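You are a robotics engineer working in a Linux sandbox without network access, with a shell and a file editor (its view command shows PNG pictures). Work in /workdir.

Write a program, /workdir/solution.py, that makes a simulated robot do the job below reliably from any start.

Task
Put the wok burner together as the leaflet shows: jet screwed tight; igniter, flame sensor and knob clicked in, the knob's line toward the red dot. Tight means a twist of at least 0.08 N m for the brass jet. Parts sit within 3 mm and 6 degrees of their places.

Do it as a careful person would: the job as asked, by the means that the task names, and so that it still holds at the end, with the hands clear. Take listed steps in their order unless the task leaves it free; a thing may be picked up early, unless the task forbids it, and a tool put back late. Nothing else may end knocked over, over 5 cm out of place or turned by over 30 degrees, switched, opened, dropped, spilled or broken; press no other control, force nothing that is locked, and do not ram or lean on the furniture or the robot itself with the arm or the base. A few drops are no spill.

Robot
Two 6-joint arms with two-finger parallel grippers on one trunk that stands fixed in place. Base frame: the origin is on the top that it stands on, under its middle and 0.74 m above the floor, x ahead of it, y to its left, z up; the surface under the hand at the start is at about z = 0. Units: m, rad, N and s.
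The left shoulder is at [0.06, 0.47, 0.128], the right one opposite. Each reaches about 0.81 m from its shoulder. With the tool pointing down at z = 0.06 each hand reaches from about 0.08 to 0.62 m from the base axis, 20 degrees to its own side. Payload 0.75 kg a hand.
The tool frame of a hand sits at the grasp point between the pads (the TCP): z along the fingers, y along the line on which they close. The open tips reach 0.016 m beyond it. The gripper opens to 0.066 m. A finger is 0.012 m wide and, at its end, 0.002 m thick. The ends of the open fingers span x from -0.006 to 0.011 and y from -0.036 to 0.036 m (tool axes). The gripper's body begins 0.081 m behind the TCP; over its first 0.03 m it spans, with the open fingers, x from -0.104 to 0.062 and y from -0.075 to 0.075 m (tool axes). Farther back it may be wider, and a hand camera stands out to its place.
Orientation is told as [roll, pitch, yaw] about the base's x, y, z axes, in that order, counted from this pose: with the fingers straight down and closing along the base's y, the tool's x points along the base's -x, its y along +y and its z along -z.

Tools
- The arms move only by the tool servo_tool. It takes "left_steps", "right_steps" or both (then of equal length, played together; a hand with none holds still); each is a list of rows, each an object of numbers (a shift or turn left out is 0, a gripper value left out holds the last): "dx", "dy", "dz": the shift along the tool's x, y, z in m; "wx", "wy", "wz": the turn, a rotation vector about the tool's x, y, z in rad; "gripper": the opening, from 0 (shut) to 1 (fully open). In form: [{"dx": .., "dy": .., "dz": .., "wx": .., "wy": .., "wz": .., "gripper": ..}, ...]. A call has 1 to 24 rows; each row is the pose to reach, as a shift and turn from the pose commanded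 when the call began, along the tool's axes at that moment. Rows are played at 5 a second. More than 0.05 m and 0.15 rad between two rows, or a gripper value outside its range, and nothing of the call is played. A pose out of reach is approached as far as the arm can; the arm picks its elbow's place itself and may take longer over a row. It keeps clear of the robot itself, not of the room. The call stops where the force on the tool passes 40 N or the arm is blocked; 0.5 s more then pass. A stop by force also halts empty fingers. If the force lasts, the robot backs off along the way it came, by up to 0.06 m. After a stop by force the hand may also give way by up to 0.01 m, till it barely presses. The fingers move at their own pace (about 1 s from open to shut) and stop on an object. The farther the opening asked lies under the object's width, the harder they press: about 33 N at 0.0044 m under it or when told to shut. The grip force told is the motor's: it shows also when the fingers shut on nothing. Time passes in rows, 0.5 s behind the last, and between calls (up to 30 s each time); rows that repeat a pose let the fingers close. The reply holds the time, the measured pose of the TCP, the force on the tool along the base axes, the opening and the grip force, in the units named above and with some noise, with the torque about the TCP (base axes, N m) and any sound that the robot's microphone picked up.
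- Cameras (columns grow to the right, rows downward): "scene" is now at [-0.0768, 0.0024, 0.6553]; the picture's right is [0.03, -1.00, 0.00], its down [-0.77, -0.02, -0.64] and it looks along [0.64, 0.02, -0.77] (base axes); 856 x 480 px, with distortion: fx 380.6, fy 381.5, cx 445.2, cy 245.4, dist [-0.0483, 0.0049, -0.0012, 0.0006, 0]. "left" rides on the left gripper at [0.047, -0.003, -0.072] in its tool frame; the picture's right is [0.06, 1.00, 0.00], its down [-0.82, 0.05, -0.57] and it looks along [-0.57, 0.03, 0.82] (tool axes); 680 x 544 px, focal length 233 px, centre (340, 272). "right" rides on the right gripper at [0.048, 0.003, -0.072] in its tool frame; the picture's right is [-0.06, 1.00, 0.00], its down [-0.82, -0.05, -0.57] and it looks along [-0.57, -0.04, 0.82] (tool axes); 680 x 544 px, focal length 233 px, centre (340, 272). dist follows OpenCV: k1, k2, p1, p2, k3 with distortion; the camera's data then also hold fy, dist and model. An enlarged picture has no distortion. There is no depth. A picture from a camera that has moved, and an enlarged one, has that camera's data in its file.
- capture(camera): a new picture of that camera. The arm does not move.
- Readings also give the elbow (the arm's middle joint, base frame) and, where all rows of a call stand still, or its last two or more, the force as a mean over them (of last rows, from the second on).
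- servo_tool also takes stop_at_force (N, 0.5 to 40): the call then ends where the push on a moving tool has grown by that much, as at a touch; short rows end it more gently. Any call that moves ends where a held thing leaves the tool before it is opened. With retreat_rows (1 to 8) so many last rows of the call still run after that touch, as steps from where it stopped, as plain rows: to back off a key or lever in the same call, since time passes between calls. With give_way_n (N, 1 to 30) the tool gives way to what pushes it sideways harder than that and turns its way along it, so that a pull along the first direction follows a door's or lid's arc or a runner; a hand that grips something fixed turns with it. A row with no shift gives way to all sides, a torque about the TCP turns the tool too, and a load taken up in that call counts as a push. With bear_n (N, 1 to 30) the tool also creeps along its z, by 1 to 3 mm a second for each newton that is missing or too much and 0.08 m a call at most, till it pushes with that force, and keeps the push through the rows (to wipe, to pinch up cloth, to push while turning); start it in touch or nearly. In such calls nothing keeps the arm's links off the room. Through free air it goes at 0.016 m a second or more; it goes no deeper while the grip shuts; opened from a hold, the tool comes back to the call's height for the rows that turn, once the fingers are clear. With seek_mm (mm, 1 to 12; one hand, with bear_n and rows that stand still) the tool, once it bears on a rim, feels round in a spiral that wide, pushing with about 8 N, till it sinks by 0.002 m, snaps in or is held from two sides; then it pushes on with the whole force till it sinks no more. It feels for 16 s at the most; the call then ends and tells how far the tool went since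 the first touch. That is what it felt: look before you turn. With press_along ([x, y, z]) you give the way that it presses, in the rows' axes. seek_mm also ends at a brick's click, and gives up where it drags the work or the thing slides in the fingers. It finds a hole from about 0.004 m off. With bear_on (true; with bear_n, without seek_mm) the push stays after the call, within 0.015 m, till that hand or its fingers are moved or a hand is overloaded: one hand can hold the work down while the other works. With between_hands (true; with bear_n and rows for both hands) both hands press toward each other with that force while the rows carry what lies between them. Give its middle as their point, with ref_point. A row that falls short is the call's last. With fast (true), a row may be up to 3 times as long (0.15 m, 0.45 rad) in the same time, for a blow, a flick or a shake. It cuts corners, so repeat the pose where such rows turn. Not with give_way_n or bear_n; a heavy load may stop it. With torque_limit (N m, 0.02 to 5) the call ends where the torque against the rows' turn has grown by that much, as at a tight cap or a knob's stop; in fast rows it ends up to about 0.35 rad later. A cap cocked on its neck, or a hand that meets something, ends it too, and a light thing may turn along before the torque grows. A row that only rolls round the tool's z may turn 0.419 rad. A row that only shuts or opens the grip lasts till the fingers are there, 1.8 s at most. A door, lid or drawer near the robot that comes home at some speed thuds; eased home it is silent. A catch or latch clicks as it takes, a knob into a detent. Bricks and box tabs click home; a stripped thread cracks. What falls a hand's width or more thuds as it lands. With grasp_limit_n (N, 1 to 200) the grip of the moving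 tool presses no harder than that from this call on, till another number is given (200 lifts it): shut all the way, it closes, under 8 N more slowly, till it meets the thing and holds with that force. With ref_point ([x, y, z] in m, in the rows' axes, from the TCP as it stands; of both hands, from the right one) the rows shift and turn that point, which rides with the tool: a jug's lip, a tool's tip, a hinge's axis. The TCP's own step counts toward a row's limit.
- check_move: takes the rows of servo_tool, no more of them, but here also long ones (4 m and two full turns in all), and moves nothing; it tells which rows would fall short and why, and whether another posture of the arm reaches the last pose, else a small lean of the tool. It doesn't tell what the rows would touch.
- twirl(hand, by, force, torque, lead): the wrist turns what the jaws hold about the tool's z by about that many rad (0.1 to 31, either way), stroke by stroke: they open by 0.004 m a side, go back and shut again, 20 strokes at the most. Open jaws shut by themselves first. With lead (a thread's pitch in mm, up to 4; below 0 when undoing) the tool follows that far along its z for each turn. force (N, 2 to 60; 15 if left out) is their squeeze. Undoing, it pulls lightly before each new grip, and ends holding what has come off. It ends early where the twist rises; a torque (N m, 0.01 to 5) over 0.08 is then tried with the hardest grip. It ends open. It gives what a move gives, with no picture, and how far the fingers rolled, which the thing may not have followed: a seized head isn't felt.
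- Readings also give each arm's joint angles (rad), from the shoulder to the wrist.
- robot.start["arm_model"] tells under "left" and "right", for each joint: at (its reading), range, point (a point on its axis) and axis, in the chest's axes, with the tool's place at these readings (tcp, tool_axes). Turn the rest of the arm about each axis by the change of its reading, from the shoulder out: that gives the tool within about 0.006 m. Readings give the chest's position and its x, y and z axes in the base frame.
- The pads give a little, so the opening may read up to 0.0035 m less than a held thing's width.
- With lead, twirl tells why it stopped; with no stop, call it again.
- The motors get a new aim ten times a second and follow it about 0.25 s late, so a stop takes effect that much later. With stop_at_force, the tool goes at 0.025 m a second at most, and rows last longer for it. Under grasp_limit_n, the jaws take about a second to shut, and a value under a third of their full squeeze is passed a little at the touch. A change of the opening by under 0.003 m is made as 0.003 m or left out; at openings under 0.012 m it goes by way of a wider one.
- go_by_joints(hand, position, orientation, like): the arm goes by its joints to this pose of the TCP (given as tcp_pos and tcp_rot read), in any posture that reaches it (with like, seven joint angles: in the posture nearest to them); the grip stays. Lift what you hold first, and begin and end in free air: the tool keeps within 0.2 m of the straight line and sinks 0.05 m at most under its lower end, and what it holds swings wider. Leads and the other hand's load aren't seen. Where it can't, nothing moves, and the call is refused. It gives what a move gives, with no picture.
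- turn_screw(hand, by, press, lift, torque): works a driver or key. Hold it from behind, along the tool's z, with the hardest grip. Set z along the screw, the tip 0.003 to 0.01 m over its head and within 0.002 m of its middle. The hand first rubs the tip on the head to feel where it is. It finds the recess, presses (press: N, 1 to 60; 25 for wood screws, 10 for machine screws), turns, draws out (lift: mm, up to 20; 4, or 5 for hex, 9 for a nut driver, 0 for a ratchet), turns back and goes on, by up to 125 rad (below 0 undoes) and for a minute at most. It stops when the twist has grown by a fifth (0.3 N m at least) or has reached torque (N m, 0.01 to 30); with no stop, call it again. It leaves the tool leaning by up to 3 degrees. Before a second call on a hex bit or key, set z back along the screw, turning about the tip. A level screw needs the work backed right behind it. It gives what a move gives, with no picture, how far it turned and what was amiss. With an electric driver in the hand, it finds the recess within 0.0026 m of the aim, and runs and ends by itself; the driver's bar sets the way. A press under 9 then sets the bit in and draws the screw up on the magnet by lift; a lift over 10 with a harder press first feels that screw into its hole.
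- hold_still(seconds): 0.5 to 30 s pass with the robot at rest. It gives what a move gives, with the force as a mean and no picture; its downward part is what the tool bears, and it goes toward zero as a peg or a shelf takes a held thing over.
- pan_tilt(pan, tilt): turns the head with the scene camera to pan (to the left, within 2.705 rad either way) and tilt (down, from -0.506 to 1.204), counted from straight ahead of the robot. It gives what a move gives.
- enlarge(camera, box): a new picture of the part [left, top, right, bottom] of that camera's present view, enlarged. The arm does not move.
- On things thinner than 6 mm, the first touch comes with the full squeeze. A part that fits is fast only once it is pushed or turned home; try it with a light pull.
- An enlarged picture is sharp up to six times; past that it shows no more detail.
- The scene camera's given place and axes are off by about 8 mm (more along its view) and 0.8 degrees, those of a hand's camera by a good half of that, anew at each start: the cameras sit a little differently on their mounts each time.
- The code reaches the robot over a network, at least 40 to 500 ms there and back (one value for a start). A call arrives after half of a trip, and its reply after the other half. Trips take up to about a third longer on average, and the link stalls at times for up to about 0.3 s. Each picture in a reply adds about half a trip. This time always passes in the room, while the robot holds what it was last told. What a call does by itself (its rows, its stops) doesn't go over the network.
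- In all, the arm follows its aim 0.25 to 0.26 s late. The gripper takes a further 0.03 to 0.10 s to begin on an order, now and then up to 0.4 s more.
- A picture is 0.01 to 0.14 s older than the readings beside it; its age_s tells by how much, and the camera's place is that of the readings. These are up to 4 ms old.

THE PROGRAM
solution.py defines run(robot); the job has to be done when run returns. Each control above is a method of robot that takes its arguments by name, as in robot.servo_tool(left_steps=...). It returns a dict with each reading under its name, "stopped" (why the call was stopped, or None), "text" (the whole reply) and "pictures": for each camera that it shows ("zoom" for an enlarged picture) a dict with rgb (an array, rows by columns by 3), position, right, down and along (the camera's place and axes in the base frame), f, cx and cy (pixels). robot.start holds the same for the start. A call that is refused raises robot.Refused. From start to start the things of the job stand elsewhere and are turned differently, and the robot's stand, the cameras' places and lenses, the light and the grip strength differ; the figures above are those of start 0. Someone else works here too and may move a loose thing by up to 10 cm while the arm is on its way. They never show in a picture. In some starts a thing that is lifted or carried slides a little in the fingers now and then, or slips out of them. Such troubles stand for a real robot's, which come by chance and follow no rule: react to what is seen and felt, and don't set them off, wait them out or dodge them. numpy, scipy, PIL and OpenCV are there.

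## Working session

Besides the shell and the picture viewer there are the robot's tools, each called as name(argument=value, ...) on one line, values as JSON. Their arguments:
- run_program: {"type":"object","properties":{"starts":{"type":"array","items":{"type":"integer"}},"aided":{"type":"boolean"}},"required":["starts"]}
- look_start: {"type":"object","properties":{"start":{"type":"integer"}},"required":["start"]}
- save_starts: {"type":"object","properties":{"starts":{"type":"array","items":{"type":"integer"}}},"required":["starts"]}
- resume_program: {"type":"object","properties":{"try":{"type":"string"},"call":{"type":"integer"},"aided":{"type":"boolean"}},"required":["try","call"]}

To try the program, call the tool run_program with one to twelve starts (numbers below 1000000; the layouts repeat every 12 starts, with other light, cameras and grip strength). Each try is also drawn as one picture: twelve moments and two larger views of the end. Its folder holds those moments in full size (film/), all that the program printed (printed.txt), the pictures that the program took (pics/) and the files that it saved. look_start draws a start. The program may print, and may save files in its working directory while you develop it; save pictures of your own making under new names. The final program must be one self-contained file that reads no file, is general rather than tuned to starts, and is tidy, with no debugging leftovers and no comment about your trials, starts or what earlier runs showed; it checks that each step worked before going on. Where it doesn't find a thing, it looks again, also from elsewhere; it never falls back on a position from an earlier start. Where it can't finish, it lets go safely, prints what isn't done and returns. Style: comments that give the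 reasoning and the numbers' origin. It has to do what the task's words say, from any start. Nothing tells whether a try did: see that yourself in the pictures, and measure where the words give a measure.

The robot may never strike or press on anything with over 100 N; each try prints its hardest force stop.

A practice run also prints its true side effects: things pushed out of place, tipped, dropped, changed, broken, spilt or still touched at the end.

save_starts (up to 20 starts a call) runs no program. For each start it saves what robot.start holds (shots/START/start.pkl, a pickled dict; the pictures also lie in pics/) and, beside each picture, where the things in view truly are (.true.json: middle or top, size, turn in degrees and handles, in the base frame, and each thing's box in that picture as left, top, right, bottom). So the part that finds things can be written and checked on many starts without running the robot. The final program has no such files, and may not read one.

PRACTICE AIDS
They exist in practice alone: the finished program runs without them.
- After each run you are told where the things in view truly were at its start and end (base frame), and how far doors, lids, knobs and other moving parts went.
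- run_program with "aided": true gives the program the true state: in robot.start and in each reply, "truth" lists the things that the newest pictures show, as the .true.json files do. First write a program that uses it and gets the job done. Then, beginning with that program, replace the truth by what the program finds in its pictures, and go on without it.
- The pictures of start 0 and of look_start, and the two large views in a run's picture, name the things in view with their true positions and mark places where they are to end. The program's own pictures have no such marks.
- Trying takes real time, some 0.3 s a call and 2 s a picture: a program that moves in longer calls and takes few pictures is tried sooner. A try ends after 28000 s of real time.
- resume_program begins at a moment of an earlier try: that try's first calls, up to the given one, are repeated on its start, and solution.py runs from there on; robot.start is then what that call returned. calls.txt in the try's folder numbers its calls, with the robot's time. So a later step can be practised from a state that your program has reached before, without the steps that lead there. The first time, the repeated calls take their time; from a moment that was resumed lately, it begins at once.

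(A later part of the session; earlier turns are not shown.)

View /tmp/a.png

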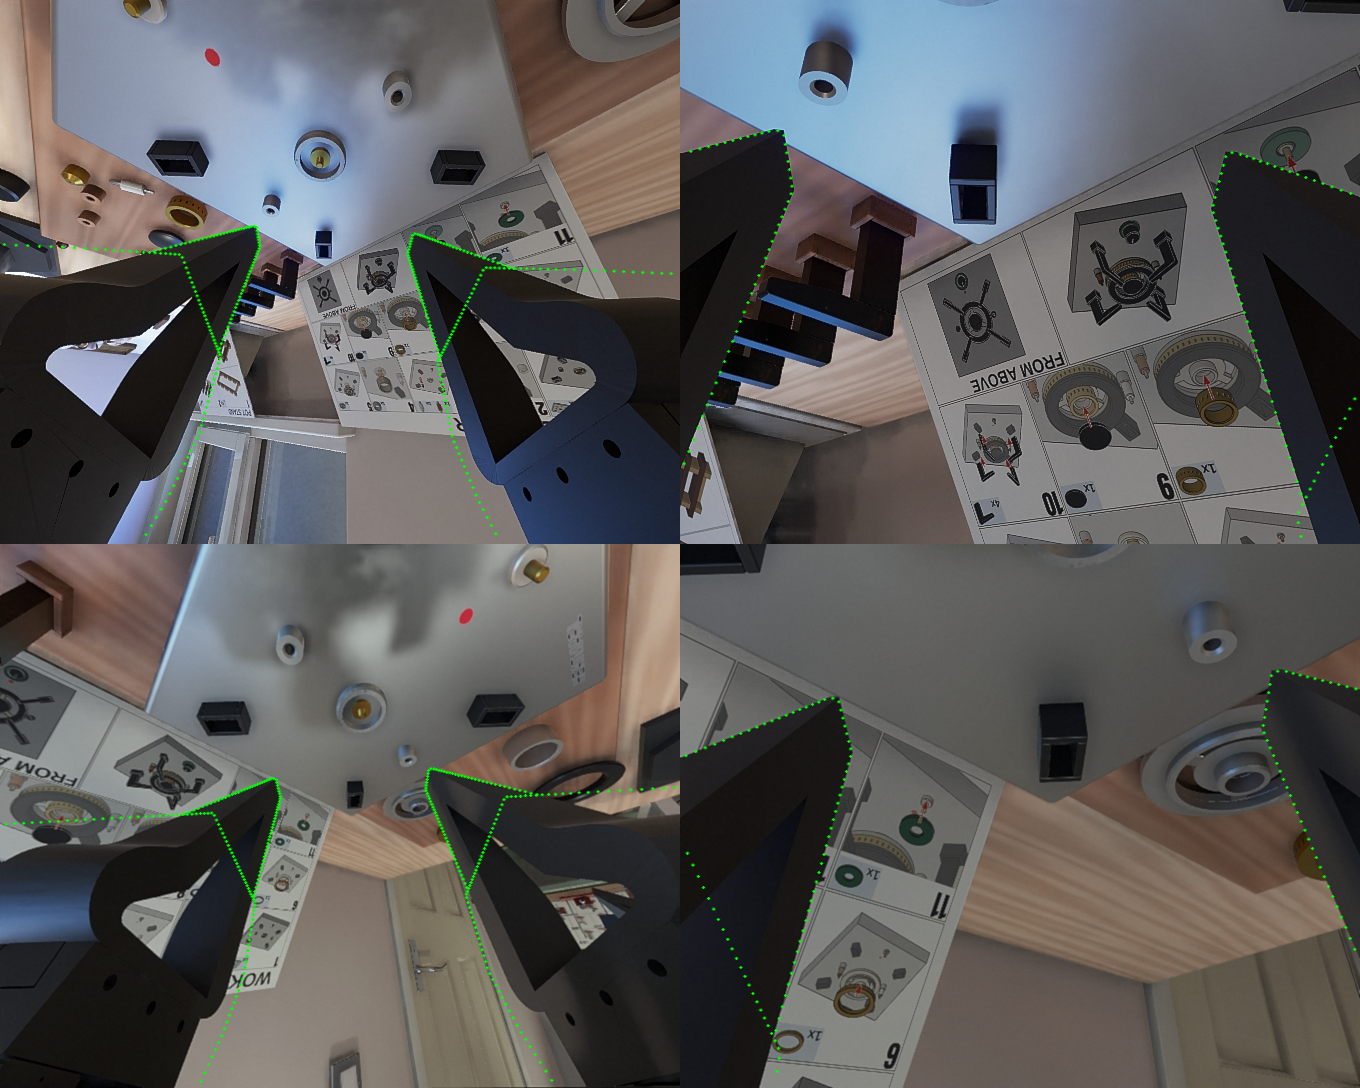

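```bash
cd /workdir && ls -la . src tools && wc -l src/*.py && cat src/a_geom.py
```

```text
.:
total 40
drwxr-xr-x  8 agent agent 4096 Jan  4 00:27 .
drwxr-xr-x 22 root  root  4096 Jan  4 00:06 ..
drwxr-xr-x  2 agent agent 4096 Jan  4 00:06 pics
drwxr-xr-x 18 agent agent 4096 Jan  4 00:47 runs
drwxr-xr-x 20 agent agent 4096 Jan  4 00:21 shots
-rw-r--r--  1 agent agent 1715 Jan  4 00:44 solution.py
drwxr-xr-x  2 agent agent 4096 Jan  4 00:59 src
drwxr-xr-x  3 agent agent 4096 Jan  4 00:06 start0
drwxr-xr-x  3 agent agent 4096 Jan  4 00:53 tools

src:
total 76
drwxr-xr-x 2 agent agent  4096 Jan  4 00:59 .
drwxr-xr-x 8 agent agent  4096 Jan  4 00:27 ..
-rw-r--r-- 1 agent agent 11835 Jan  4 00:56 a_geom.py
-rw-r--r-- 1 agent agent 10803 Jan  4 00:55 b_vision.py
-rw-r--r-- 1 agent agent  8413 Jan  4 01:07 c_shapes.py
-rw-r--r-- 1 agent agent 16124 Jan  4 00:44 d_arm.py
-rw-r--r-- 1 agent agent 12740 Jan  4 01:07 e_find.py

tools:
total 32
drwxr-xr-x 3 agent agent 4096 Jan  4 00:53 .
drwxr-xr-x 8 agent agent 4096 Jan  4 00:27 ..
drwxr-xr-x 2 agent agent 4096 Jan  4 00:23 __pycache__
-rw-r--r-- 1 agent agent 1712 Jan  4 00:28 ba.py
-rw-r--r-- 1 agent agent 2293 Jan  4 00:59 dev.py
-rw-r--r-- 1 agent agent 1065 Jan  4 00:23 devlog.py
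-rw-r--r-- 1 agent agent  843 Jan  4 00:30 k.py
-rwxr-xr-x 1 agent agent  597 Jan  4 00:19 mont.py
  293 src/a_geom.py
  212 src/b_vision.py
  156 src/c_shapes.py
  333 src/d_arm.py
  238 src/e_find.py
 1232 total
import copy
import functools
import itertools

import cv2
import numpy as np
from scipy import ndimage
from scipy.spatial import ConvexHull
from scipy.spatial.distance import cdist
from scipy.spatial.transform import Rotation

MM = 1e-3
DEG = np.pi / 180
X, Y, Z = np.eye(3)


# ----------------------------------------------------------------------------- poses
# A pose is a 4 x 4 matrix. A twist is a shift and a rotation vector, in that order.

def unit(v):
    v = np.asarray(v, float)
    return v / (np.linalg.norm(v, axis=-1, keepdims=True) + 1e-12)


def length(v):
    return float(np.linalg.norm(v))


def angle_between(a, b):
    return float(np.arccos(np.clip(unit(a) @ unit(b), -1, 1)))


def wrap(angle, period=2 * np.pi):
    return (angle + period / 2) % period - period / 2


def heading(angle):
    return np.array([np.cos(angle), np.sin(angle), 0.0])


def bearing(v):
    return float(np.arctan2(v[1], v[0]))


def turn(vector):
    return cv2.Rodrigues(np.asarray(vector, float))[0]


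def turn_vector(matrix):
    return Rotation.from_matrix(matrix).as_rotvec()


def turn_onto(a, b):
    """The smallest rotation that takes direction a to direction b."""
    axis = np.cross(a, b)
    if length(axis) < 1e-9:
        axis = np.cross(a, X if abs(a[0]) < 0.9 else Y)
    return turn(unit(axis) * angle_between(a, b))


def pose(position=(0, 0, 0), rotation=np.eye(3)):
    T = np.eye(4)
    T[:3, :3], T[:3, 3] = rotation, position
    return T


def inverse(T):
    return pose(-T[:3, :3].T @ T[:3, 3], T[:3, :3].T)


def carry(T, points):
    return np.asarray(points, float) @ T[:3, :3].T + T[:3, 3]


def shifted(T, shift):
    return pose(shift) @ T


def motion(twist, pivot):
    """The rigid motion that turns about pivot and then shifts."""
    R = turn(twist[3:])
    return pose(pivot - R @ pivot + twist[:3], R)


def twist_of(M, pivot):
    return np.r_[carry(M, pivot) - pivot, turn_vector(M[:3, :3])]


def twist_between(A, B):
    return twist_of(B @ inverse(A), A[:3, 3])


def blend(A, B, share):
    return motion(share * twist_between(A, B), A[:3, 3]) @ A


# ----------------------------------------------------------------------------- solids
# Every thing is a few turned or flat-faced solids. A solid tells which of its edges can
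# show from a point of view, and where it cuts a ray; that is all that the vision needs.

CREASE = np.cos(25 * DEG)   # faces that meet more flatly than this show no edge


class Turned:
    """A solid of revolution. The profile (radius, height; mm) runs counter-clockwise."""

    def __init__(self, profile, at=(0, 0)):
        self.a = np.array(profile, float) * MM
        self.b = np.roll(self.a, -1, axis=0)
        self.at = np.r_[at, 0] * MM
        self.normal = unit((self.b - self.a)[:, ::-1] * [1, -1])
        radius, low, high = self.a[:, 0].max(), self.a[:, 1].min(), self.a[:, 1].max()
        self.middle = self.at + Z * (low + high) / 2
        self.reach = np.hypot(radius, (high - low) / 2)

    def edges(self, eye, spacing):
        """Lists (points, tangents, outward); outward is zero except on the outline."""
        eye = eye - self.at
        found = []
        for (r, z), end, before, after in zip(self.a, self.b, np.roll(self.normal, 1, 0),
                                              self.normal):
            if r > 0:
                angles = np.linspace(0, 2 * np.pi, max(10, int(2 * np.pi * r / spacing)), False)
                radial = np.c_[np.cos(angles), np.sin(angles), 0 * angles]
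                sight = np.c_[radial @ eye - r, np.full(len(angles), eye[2] - z)]
                one, two = sight @ before > 0, sight @ after > 0
                outline = (one != two) & (before[0] * after[1] > before[1] * after[0])
                keep = outline | (one & two & (before @ after < CREASE))
                out = (radial * (before + after)[0] + Z * (before + after)[1]) * outline[:, None]
                tangent = radial[:, [1, 0, 2]] * [-1, 1, 0]
                found.append(((self.at + r * radial + z * Z)[keep], tangent[keep], out[keep]))
            if abs(after[0]) > 0.2 and r + end[0] > 0:
                # The two lines along which the sight grazes a cylinder or cone.
                cosine = (r - after[1] / after[0] * (eye[2] - z)) / (length(eye[:2]) + 1e-9)
                count = int(length(end - (r, z)) / spacing + 0.5)
                if abs(cosine) < 1 and count:
                    share = (np.arange(count)[:, None] + 0.5) / count
                    for side in (1, -1):
                        radial = heading(bearing(eye) + side * np.arccos(cosine))
                        p, q = r * radial + z * Z, end[0] * radial + end[1] * Z
                        found.append((self.at + p + share * (q - p), unit(q - p) + 0 * share,
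                                      after[0] * radial + after[1] * Z + 0 * share))
        return found

    def cut(self, origins, rays):
        """How far along each ray its first crossing of the surface lies (inf: none)."""
        o, d = (origins - self.at)[:, :, None], rays[:, :, None]
        (r0, z0), (r1, z1) = self.a.T, self.b.T
        level = z0 == z1
        with np.errstate(all="ignore"):
            t = (z0[level] - o[:, 2]) / d[:, 2]
            r = np.hypot(o[:, 0] + t * d[:, 0], o[:, 1] + t * d[:, 1])
            cuts = [np.where((t > 0) & ((r - r0[level]) * (r - r1[level]) <= 0), t, np.inf)]
            r0, z0, r1, z1 = (v[~level & (r0 + r1 > 0)] for v in (r0, z0, r1, z1))
            slope = (r1 - r0) / (z1 - z0)
            start, rate = r0 + slope * (o[:, 2] - z0), slope * d[:, 2]
            a = d[:, 0] ** 2 + d[:, 1] ** 2 - rate ** 2
            b = o[:, 0] * d[:, 0] + o[:, 1] * d[:, 1] - start * rate
            root = np.sqrt(b * b - a * (o[:, 0] ** 2 + o[:, 1] ** 2 - start ** 2))
            for t in ((-b - root) / a, (-b + root) / a):
                z = o[:, 2] + t * d[:, 2]
                cuts.append(np.where((t > 0) & ((z - z0) * (z - z1) <= 0), t, np.inf))
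        return np.hstack(cuts).min(1)

    def distance(self, points):
        """Distance from the surface, below zero inside."""
        p = points - self.at
        p = np.c_[np.hypot(p[:, 0], p[:, 1]), p[:, 2]][:, None] - self.a
        side = self.b - self.a
        share = np.clip((p * side).sum(2) / (side * side).sum(1), 0, 1)
        gaps = np.linalg.norm(p - share[..., None] * side, axis=2)
        spans = (p[..., 1] >= 0) != (p[..., 1] >= side[:, 1])
        before = (p[..., 0] * side[:, 1] < p[..., 1] * side[:, 0]) == (side[:, 1] > 0)
        inside = (spans & before).sum(1) % 2
        return gaps[:, self.a[:, 0] + self.b[:, 0] > 0].min(1) * (1 - 2 * inside)

    def surface(self, spacing):
        circles = []
        for a, b in zip(self.a, self.b):
            for r, z in np.linspace(a, b, int(length(b - a) / spacing) + 1, False):
                angles = np.linspace(0, 2 * np.pi, int(2 * np.pi * r / spacing) + 4, False)
                if r > 0:
                    circles.append(np.c_[r * np.cos(angles), r * np.sin(angles), z + 0 * angles])
        return np.vstack(circles) + self.at


class Block:
    """The convex hull of some corners (mm)."""

    def __init__(self, corners, creases=True):
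        self.corners = np.array(corners, float) * MM
        hull = ConvexHull(self.corners)
        self.planes = np.unique(hull.equations.round(7), axis=0)
        self.middle = self.corners.mean(0)
        self.reach = np.linalg.norm(self.corners - self.middle, axis=1).max()
        self.triangles = self.corners[hull.simplices]
        self.lines = []
        for i, neighbours in enumerate(hull.neighbors):
            for k, j in enumerate(neighbours):
                one, two = hull.equations[[i, j], :3]
                if i < j and one @ two < 0.99999:
                    p, q = self.corners[np.delete(hull.simplices[i], k)]
                    self.lines.append((p, q, one, two, creases and one @ two < CREASE))

    def edges(self, eye, spacing):
        found = []
        for p, q, one, two, sharp in self.lines:
            facing = int(one @ (eye - p) > 0) + int(two @ (eye - p) > 0)
            count = int(length(q - p) / spacing + 0.5)
            if count and (facing == 1 or (facing == 2 and sharp)):
                share = (np.arange(count)[:, None] + 0.5) / count
                found.append((p + share * (q - p), unit(q - p) + 0 * share,
                              (one + two) * (facing == 1) + 0 * share))
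        return found

    def cut(self, origins, rays):
        rate = rays @ self.planes[:, :3].T + 1e-15
        t = -(origins @ self.planes[:, :3].T + self.planes[:, 3]) / rate
        enter = np.where(rate < 0, t, 0).max(1).clip(0)
        leave = np.where(rate > 0, t, np.inf).min(1)
        return np.where(enter < leave, enter, np.inf)

    def distance(self, points):
        return (points @ self.planes[:, :3].T + self.planes[:, 3]).max(1)

    def surface(self, spacing):
        points = [self.corners]
        points += [np.linspace(p, q, int(length(q - p) / spacing) + 2) for p, q, *_ in self.lines]
        for triangle in self.triangles:
            n = int(np.ptp(triangle, axis=0).max() / spacing) + 1
            shares = [(i, j, n - i - j) for i in range(n + 1) for j in range(n + 1 - i)]
            points.append(np.array(shares) @ triangle / n)
        points = np.vstack(points)
        first = np.unique((points / spacing).round(), axis=0, return_index=True)[1]
        return points[np.union1d(first, np.arange(len(self.corners)))]


def box(xs, ys, zs, angle=0.0, **kind):
    return Block(np.array(list(itertools.product(xs, ys, zs))) @ turn(angle * Z).T, **kind)


class Body:
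    """Solids that move as one, and where they are."""

    def __init__(self, solids, T=None, spacing=1.5 * MM):
        self.solids, self.T, self.spacing = solids, T, spacing
        self.middles = np.array([solid.middle for solid in solids])
        self.reaches = np.array([solid.reach for solid in solids])

    def at(self, T):
        twin = copy.copy(self)
        twin.T = T
        return twin

    def surface(self, spacing):
        return np.vstack([solid.surface(spacing) for solid in self.solids])

    def edges(self, eye):
        eye = carry(inverse(self.T), eye)
        found = [e for solid in self.solids for e in solid.edges(eye, self.spacing)]
        points, tangents, outward = (np.vstack(column) for column in zip(*found))
        R = self.T[:3, :3]
        return carry(self.T, points), tangents @ R.T, outward @ R.T

    def cut(self, origins, rays):
        """For unit rays: the distance to the first surface."""
        origins, rays = carry(inverse(self.T), origins) + 0 * rays, rays @ self.T[:3, :3]
        along = (self.middles @ rays.T - (origins * rays).sum(1)).clip(0)
        passes = cdist(self.middles, origins, "sqeuclidean") - along ** 2
        near = passes <= 1.01 * self.reaches[:, None] ** 2
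        first = np.full(len(rays), np.inf)
        for k in np.flatnonzero(near.any(1)):
            some = near[k]
            first[some] = np.minimum(first[some], self.solids[k].cut(origins[some], rays[some]))
        return first

    def distance(self, points, limit):
        """Distance of each point from the body, as far as it is under the limit."""
        points = carry(inverse(self.T), points)
        near = cdist(self.middles, points) < self.reaches[:, None] + limit
        least = np.full(len(points), limit)
        for k in np.flatnonzero(near.any(1)):
            some = near[k]
            least[some] = np.minimum(least[some], self.solids[k].distance(points[some]))
        return least


def first_cut(bodies, origins, rays):
    return np.min([body.cut(origins, rays) for body in bodies], axis=0)


def distances(bodies, points, limit=0.05):
    return np.min([body.distance(points, limit) for body in bodies], axis=0)
```

```bash
cd /workdir && cat src/b_vision.py src/c_shapes.py
```

```text
# ----------------------------------------------------------------------------- pictures

DIRECTIONS = 8      # edge directions that are told apart in the coarse search


def camera_pose(picture):
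    axes = np.c_[picture["right"], picture["down"], picture["along"]]
    return pose(picture["position"], Rotation.from_matrix(axes).as_matrix())


class View:
    """A picture without distortion and the best known pose T of its camera."""

    def __init__(self, picture, T):
        self.rgb, self.f, self.T = np.asarray(picture["rgb"]), picture["f"], T
        # The cameras count from the corner of the first pixel, arrays from its middle.
        self.centre = np.array([picture["cx"], picture["cy"]]) - 0.5
        self.size = np.array(self.rgb.shape[1::-1])
        # In logarithms an edge is as strong in the shade as in the light; the added
        # constant keeps the grain of black areas down.
        self.levels = [np.log(cv2.GaussianBlur(self.rgb.astype(np.float32), (0, 0), 0.8) + 30)]
        self.responses = {}

    @property
    def eye(self):
        return self.T[:3, 3]

    def level(self, k):
        """The picture halved k times."""
        while len(self.levels) <= k:
            self.levels.append(cv2.pyrDown(self.levels[-1]))
        return self.levels[k]

    def project(self, points):
        local = carry(inverse(self.T), points)
        depth = np.maximum(local[..., 2], 1e-4)
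        return self.f * local[..., :2] / depth[..., None] + self.centre, depth

    def rays(self, pixels):
        flat = (np.atleast_2d(pixels) - self.centre) / self.f
        return unit(np.c_[flat, np.ones(len(flat))]) @ self.T[:3, :3].T

    def shows(self, points, margin=3):
        pixels, depth = self.project(points)
        return (depth > 0.02) & ((pixels > margin) & (pixels < self.size - 1 - margin)).all(-1)

    def response(self, k):
        """For each direction a map from 0 to 1: is there an edge with that normal close by?"""
        if k not in self.responses:
            gx, gy = (cv2.Sobel(self.level(k), -1, *d, scale=1 / 8) for d in ((1, 0), (0, 1)))
            xx, yy, xy = (gx * gx).sum(2), (gy * gy).sum(2), (gx * gy).sum(2)
            maps = []
            for angle in np.arange(DIRECTIONS) * 2 * np.pi / DIRECTIONS:
                match = (float(np.cos(angle)) * (xx - yy) + float(np.sin(angle)) * 2 * xy)
                match = (match / (xx + yy + EDGE ** 2)).clip(0) ** 2
                match[[0, -1]], match[:, [0, -1]] = 0, 0
                maps.append(match)
            self.responses[k] = np.array(maps)
        return self.responses[k]


EDGE = 0.045    # slope of the log colour per pixel at which an edge counts half


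class Trace:
    """The edges of some bodies as one view should show them, and how they move in it
    when the bodies move by a twist about the pivot."""

    def __init__(self, view, bodies, blockers, pivot):
        self.view = view
        parts = [body.edges(view.eye) for body in bodies]
        points, tangents, outward = (np.vstack(column) for column in zip(*parts))
        keep = np.flatnonzero(view.shows(points))
        for body in list(bodies) + list(blockers):
            rays = unit(view.eye - points[keep])
            # Started a little off the surface, or an edge would hide itself.
            starts = points[keep] + 0.3 * MM * rays + 0.05 * MM * outward[keep]
            keep = keep[body.cut(starts, rays) > np.linalg.norm(view.eye - starts, axis=1)]
        self.points, self.tangents, self.outward = points[keep], tangents[keep], outward[keep]
        self.place(np.eye(4), pivot)

    def place(self, M, pivot):
        view, points = self.view, carry(M, self.points)
        self.pixels, depth = view.project(points)
        self.scale = view.f / depth
        right, down, along = view.T[:3, :3].T
        flat = (self.pixels - view.centre) / view.f
        by_shift = (np.array([right, down]) - flat[..., None] * along) * self.scale[:, None, None]
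        by_turn = np.cross((points - carry(M, pivot))[:, None], by_shift)
        self.rates = np.concatenate([by_shift, by_turn], axis=2)
        tangents = np.einsum("nij,nj->ni", by_shift, self.tangents @ M[:3, :3].T)
        self.normals = unit(tangents[:, ::-1] * [1, -1])

    def scores(self, twists, grain, most=250):
        """For each twist the share of edge points that land within about grain (m) of an
        edge of their own direction."""
        some = np.linspace(0, len(self.points) - 1, min(most, len(self.points))).astype(int)
        k = int(np.clip(np.round(np.log2(np.median(self.scale) * grain / 1.5)), 0, 4))
        maps = self.view.response(k)
        normals = self.normals[some]
        direction = np.round(np.arctan2(normals[:, 1], normals[:, 0]) / np.pi * DIRECTIONS)
        pixels = self.pixels[some, :, None] + self.rates[some] @ twists.T
        u, v = (pixels / 2 ** k + 0.5).astype(np.int32).transpose(1, 0, 2)
        return maps[direction.astype(int)[:, None] % DIRECTIONS,
                    v.clip(0, maps.shape[1] - 1), u.clip(0, maps.shape[2] - 1)].mean(0)

    def measure(self, reach):
        """Looks along each point's normal for the likeliest edge within about reach (m).
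        Gives its offset and the reach in pixels, and its strength from 0 to 1."""
        reach = np.maximum(self.scale * reach, 1.0)
        k = int(np.clip(np.log2(np.median(reach) / 2.5), 0, 3))
        steps = np.arange(-12, 13)
        sideways = self.normals[:, ::-1] * [1, -1]
        strips = []
        for side in (-1.5, 0, 1.5):
            at = ((self.pixels / 2 ** k + side * sideways)[:, None]
                  + steps[:, None] * self.normals[:, None]).astype(np.float32)
            strips.append(cv2.remap(self.view.level(k), at[..., 0], at[..., 1],
                                    cv2.INTER_LINEAR, borderMode=cv2.BORDER_REPLICATE))
        mean = sum(strips) / 3
        across = np.linalg.norm(mean[:, 3:-1] - mean[:, 1:-3], axis=2) / 2
        lengthwise = np.linalg.norm(strips[2] - strips[0], axis=2)[:, 2:-2] / 3
        # The place is taken from the plain values: logarithms would push it to the dark side.
        slope = np.linalg.norm(np.exp(mean[:, 2:]) - np.exp(mean[:, :-2]), axis=2)
        before, here, after = slope[:, :-2], slope[:, 1:-1], slope[:, 2:]
        peak = (here >= before) & (here > after)
        between = 0.5 * (after - before) / np.maximum(2 * here - before - after, 1e-9) * peak
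        offsets = (steps[2:-2] + between) * 2 ** k
        strength = peak * across ** 2 / (across ** 2 + 4 * lengthwise ** 2 + EDGE ** 2)
        best = (strength * np.exp(-0.5 * (offsets / reach[:, None]) ** 2)).argmax(1)
        rows = np.arange(len(best))
        return offsets[rows, best], reach, strength[rows, best]


def spread(shift, tilt, spin=None, axes=np.eye(3)):
    """How unsure a pose is: a matrix that makes twists of unit normal noise."""
    tilt = np.broadcast_to(tilt, 2)
    S = np.zeros((6, 6))
    S[:3, :3] = axes * np.broadcast_to(shift, 3)
    S[3:, 3:] = axes * np.r_[tilt, tilt[0] if spin is None else spin]
    return S


class Fit:
    """Moves some bodies as one until their edges lie on those in the views.

    M is that motion, support the share of the visible edges that were found, and
    cover the covariance of the twist that is left about the pivot."""

    def __init__(self, views, bodies, blockers, pivot, unsure, grain=2 * MM, search=True):
        self.pivot, self.unsure = pivot, unsure
        self.M, self.support, self.count = np.eye(4), 0.0, 0
        self.cover = unsure @ unsure.T
        traces = self.trace(views, bodies, blockers)
        if not traces:
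            return
        starts = self.search(traces, grain) if search else [np.eye(4)]
        tried = [self.refine(traces, M, grain * np.array([1, 0.7, 0.5, 0.3])) for M in starts]
        self.M = max(tried, key=lambda result: result[1])[0]
        self.traces = self.trace(views, bodies, blockers)
        if self.traces:
            reaches = np.geomspace(max(grain / 2, 0.4 * MM), 0.25 * MM, 6)
            self.M, self.support, self.cover = self.refine(self.traces, self.M, reaches)
            self.count = sum(len(trace.points) for trace in self.traces)

    def trace(self, views, bodies, blockers):
        """The edges that show after the motion so far, carried back to before it."""
        moved, back = [body.at(self.M @ body.T) for body in bodies], inverse(self.M)
        traces = [Trace(view, moved, blockers, self.pivot) for view in views]
        for trace in traces:
            trace.points = carry(back, trace.points)
            trace.tangents = trace.tangents @ self.M[:3, :3]
        return [trace for trace in traces if len(trace.points) >= 8]

    def search(self, traces, grain, count=2500, rounds=4, kept=4):
        """Tries random twists, breeds the best, and gives a few that differ."""
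        random = np.random.default_rng(0)
        shares = np.sqrt([len(trace.points) for trace in traces])
        swarm = random.normal(size=(count, 6))
        for k in range(rounds):
            twists = swarm @ self.unsure.T
            coarse = grain * (2 if k < 2 else 1)
            merit = shares @ [trace.scores(twists, coarse) for trace in traces] / shares.sum()
            order = np.argsort(0.002 * (swarm ** 2).sum(1) - merit)
            parents = swarm[order[:40]]
            swarm = np.repeat(parents, count // 80, axis=0)
            swarm = np.r_[parents, swarm + 0.4 * 0.55 ** k * random.normal(size=swarm.shape)]
        moves = np.vstack([trace.rates / trace.scale[:, None, None] for trace in traces])[::5]
        chosen = [np.zeros(6)]
        for twist in twists[order[:150]]:
            if len(chosen) < kept and all(
                    np.sqrt(((moves @ (twist - other)) ** 2).sum(1).mean()) > grain / 2
                    for other in chosen):
                chosen.append(twist)
        return [motion(twist, self.pivot) for twist in chosen]

    def refine(self, traces, M, reaches):
        """Least squares on the distances to the nearest edges, with a shrinking reach."""
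        prior = np.linalg.inv(self.unsure @ self.unsure.T)
        for reach in reaches:
            H, g, found = prior.copy(), -prior @ twist_of(M, self.pivot), []
            for trace in traces:
                trace.place(M, self.pivot)
                offset, pixels, strength = trace.measure(reach)
                found.append(strength * np.exp(-0.5 * (offset / pixels) ** 2))
                J = np.einsum("ni,nij->nj", trace.normals, trace.rates)
                weighted = J.T * (found[-1] * strength / pixels ** 2)
                H, g = H + weighted @ J, g + weighted @ offset
            M = motion(np.linalg.solve(H, g), carry(M, self.pivot)) @ M
        return M, float(np.concatenate(found).mean()), np.linalg.inv(H)




# ----------------------------------------------------------------------------- the kit
# Sizes in this section are in mm and were measured on the kit. The burner's frame has its
# origin on the steel top under the jet, x away from the knob and z up.

def ring(inner, outer, height, lead):
    """A ring whose bore is chamfered at both ends."""
    return Turned([(outer, 0), (outer, height), (inner + lead, height), (inner, height - lead),
                   (inner, lead), (inner + lead, 0)])


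def peg(radius, low, high, at=(0, 0)):
    return Turned([(0, low), (radius, low), (radius, high), (0, high)], at)


def slot(y, zs, angle=0.0):
    """The four walls that take the post of a pan support."""
    walls = ((12.4, 16.1), (-9, 9)), ((-15.6, 15.6), (5.3, 9))
    return [box(SLOT_R + side * np.array(xs), y + side * np.array(ys), zs, angle, creases=False)
            for xs, ys in walls for side in (1, -1)]


def place(x, y, z, angle=0.0):
    return pose(rotation=turn(angle * Z)) @ pose(np.array([x, y, z]) * MM)


SPINDLE_X, DOT_X, PIN_Y, SLOT_R, BOARD, TABLE = -115, -84, 69, 108, -45, -57
SLOT_ANGLES = np.array([135, 45, -45, -135]) * DEG
RACK_YS = (-190, -250, -310, -370)
SLOTS = [place(SLOT_R, 0, 0, angle) for angle in SLOT_ANGLES]
RACKS = [place(SLOT_R, y, BOARD) for y in RACK_YS]
# The red dot, the collar and stud in the middle, the spindle, two sockets and four slots.
FITTINGS = [
    peg(3.8, 0, 0.1, (DOT_X, 0)),
    Turned([(15.8, 0), (20.8, 0), (20.8, 5.1), (19.3, 6.6), (15.8, 6.6)]),
    Turned([(0, 0), (7.9, 0), (7.9, 3.7), (2.9, 3.7), (2.9, 11), (1.9, 12), (0, 12)]),
    Turned([(0, 0), (8.1, 0), (8.1, 4.2), (7, 5.2), (2.9, 5.2), (2.9, 17.6), (1.7, 18.8),
            (0, 18.8)], (SPINDLE_X, 0)),
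    *(Turned([(3, 0), (8, 0), (8, 13.7), (3.9, 13.7), (3, 12.6)], (0, y)) for y in (PIN_Y, -PIN_Y)),
    *(wall for angle in SLOT_ANGLES for wall in slot(0, (0, 17.3), angle))]
# The burner's base, the board under it and the table.
TOPS = [box((-150, 125), (-125, 125), (BOARD, 0)),
        Block([(x, side * y, z) for x, y in ((-183, 426), (-179, 430), (152, 430), (156, 426))
               for side in (1, -1) for z in (TABLE, BOARD)]),
        box((-600, 400), (-620, 620), (-100, TABLE))]
# On the board: the supports' racks, two holders and the bezel's rails.
STANDS = [*(wall for y in RACK_YS for wall in slot(y, (BOARD, BOARD + 13.5))),
          *(peg(9, BOARD, BOARD + 14, (-132, y)) for y in (-250, -310)),
          *(box((-67, -17), (y - 3, y + 3), (BOARD, BOARD + 8)) for y in (-363, -387))]
# The leaflet leans behind the base; this is all the room that it may take.
LEAFLET = Block([(x, y, z) for y in (-270, 255)
                 for x, z in ((174, TABLE), (340, TABLE), (340, 270), (220, 270))])


class Part(Body):
    """A loose part. Its frame has the origin in the middle of its foot.

    seats: where it belongs, in the burner's frame. depth: how far it slides into its seat.
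    holds: where fingers can take it, each (middle, width, bites): how far the tips may reach
    past that middle. marks: what shows its turn, which repeats folds times (0: it is round).
    rests: the tilts at which it lies still on a level top.
    """

    def __init__(self, name, colour, solids, seats, depth, holds, marks=(), folds=0,
                 rests=(0, 180), reversible=False, fastening=None):
        super().__init__(list(solids) + list(marks))
        self.name, self.colour, self.seats, self.holds = name, colour, seats, holds
        self.depth, self.folds, self.rests = depth * MM, folds, np.array(rests) * DEG
        self.reversible, self.fastening = reversible, fastening
        self.marks = Body(marks, spacing=MM) if marks else None
        self.skin = self.surface(4 * MM)
        self.middle = (self.skin.min(0) + self.skin.max(0)) / 2
        self.radius = np.linalg.norm(self.skin - self.middle, axis=1).max()
        self.spacing = float(np.clip(self.radius / 20, 0.8 * MM, 2 * MM))
        self.outline = Body(solids, spacing=2 * self.spacing)
        self.seat = None        # the seat that it has been seen in

    @property
    def centre(self):
        return carry(self.T, self.middle)

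    def about(self, centre, R):
        return pose(centre - R @ self.middle, R)


def kit():
    """The parts in the leaflet's order."""
    pin = [Turned([(0, 0), (2, 0), (3, 1), (3, 12.1), (6, 12.1), (6, 31.8), (1.9, 31.8),
                   (1.9, 41), (0, 41)])]
    pin_holds = [((0, 0, 22), 12, (3.5, 2))]
    support = [box((-11.6, 11.6), (-5, 5), (0, 65), creases=False),
               Block([(x, y, z) for y in (-5, 5) for x, z in (
                   (11.6, 65), (11.6, 77.3), (-61.2, 77.3), (-61.2, 69.4), (-32, 65))], False)]
    return [
        Part("jet", "brass",
             [Turned([(3.6, 0), (8.9, 0), (8.9, 13), (8, 13), (4, 17), (0, 17), (0, 10), (3, 10),
                      (3, 0.6)])],
             [place(0, 0, 4)], 8, [((0, 0, 7), 17.6, (3.5, 1.5))], rests=(0, 90, 180),
             fastening="thread"),
        Part("igniter", "white", pin, [place(0, PIN_Y, 1.8)], 12, pin_holds, rests=[90],
             fastening="click"),
        Part("flame sensor", "copper", pin, [place(0, -PIN_Y, 1.8)], 12, pin_holds, rests=[90],
             fastening="click"),
        Part("mixing tube", "grey", [ring(21.1, 26, 26, 1)], [place(0, 0, 0)], 7,
             [((0, 0, 17), 52, (6,)), ((0, 23.5, 17), 5, (6,))], rests=(0, 90), reversible=True),
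        Part("burner head", "grey",
             [Turned([(10.8, 0), (19.5, 0), (20.5, 1), (20.5, 7), (26.1, 7), (26.1, 13),
                      (15.1, 13), (15.1, 22.2), (14, 23.4), (10.8, 23.4)]),
              Turned([(37.8, 7), (56, 7), (56, 13), (42.4, 13), (42.4, 17.6),
                      (41.2, 18.8), (37.8, 18.8)])],
             [place(0, 0, 19)], 7, [((0, 0, 19), 30.2, (4, 2.5))], folds=3,
             marks=[box((-37.7, -25.8), (-4.9, 4.9), (7.5, 12.2), k * 120 * DEG) for k in range(3)]),
        Part("flame ring", "brass", [ring(43, 56, 13, 1)], [place(0, 0, 32)], 6,
             [((0, 49.5, 10), 13, (3,))], rests=[0], reversible=True),
        Part("cover ring", "black",
             [Turned([(38, 0), (41, 0), (42.3, 1), (42.3, 5.8), (58, 5.8), (58, 9.9), (56, 11.9),
                      (40, 11.9), (38, 9.9)])],
             [place(0, 0, 39.2)], 6, [((0, 48, 8), 20, (5,))]),
        Part("crown", "brass", [ring(15.3, 21, 18, 1)], [place(0, 0, 32)], 10.5,
             [((0, 0, 12), 42, (5, 3)), ((0, 18.2, 15), 5.7, (3,))], rests=(0, 90),
             reversible=True),
        Part("centre disc", "black",
             [Turned([(0, 0), (13.8, 0), (14.8, 1), (14.8, 5), (23, 5), (23, 10.2), (20.8, 12.4),
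                      (0, 13.7)])],
             [place(0, 0, 45)], 5, [((0, 0, 7.5), 46, (4.5, 3))]),
        *(Part("pan support", "black", support, SLOTS, 17.5,
               [((-12, 0, 71), 10, (8,)), ((0, 0, 48), 24, (5,))], folds=1) for _ in SLOTS),
        Part("bezel", "green", [ring(8.4, 23, 5, 0.7)], [place(SPINDLE_X, 0, 0)], 19,
             [((0, 0, 3), 46, (1.8, 0.8))], rests=[0], reversible=True),
        Part("knob", "black",
             [Turned([(3, 0), (17, 0), (17, 20), (15, 22), (0, 22), (0, 15), (3, 15)])],
             [place(SPINDLE_X, 0, 5.2)], 14, [((0, 0, 12), 34, (6, 3))], folds=1,
             marks=[box((1.5, 15), (-1.5, 1.5), (22, 22.2))], rests=(0, 90, 180), fastening="click")]


# The hand's frame has its origin midway between the fingertips and the axes of the tool.
OPEN = 0.066
# Sections of a finger: z, x from and to, y from and to (counted from the tip's inner face).
FINGER_END = (0, -4.9, 4.9, -0.2, 1.4), (-45, -23.5, 15.5, 5.1, 16.8)
FINGER_ROOT = ((-42, -23.5, 16, 4, 18), (-62, -32, 29, 4, 28), (-75, -32, 29, 5, 29),
               (-97, -23, 21, 5, 29))
# The fingers' rail, the two cameras and the wrist, with a little to spare.
PALM = [box((-34, 26), (-76, 76), (-124, -94)), box((20, 62), (-13, 13), (-101, -76)),
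        box((-108, -52), (-23, 23), (-158, -106)), box((-54, 22), (-24, 24), (-205, -120))]


@functools.lru_cache(None)
def finger_pair(sections, gap_mm):
    return [Block([(x, side * (gap_mm / 2 + y), z) for z, x0, x1, y0, y1 in sections
                   for x in (x0, x1) for y in (y0, y1)], False) for side in (1, -1)]


def fingers(gap):
    return [piece for sections in (FINGER_END, FINGER_ROOT)
            for piece in finger_pair(sections, round(gap / MM))]
```

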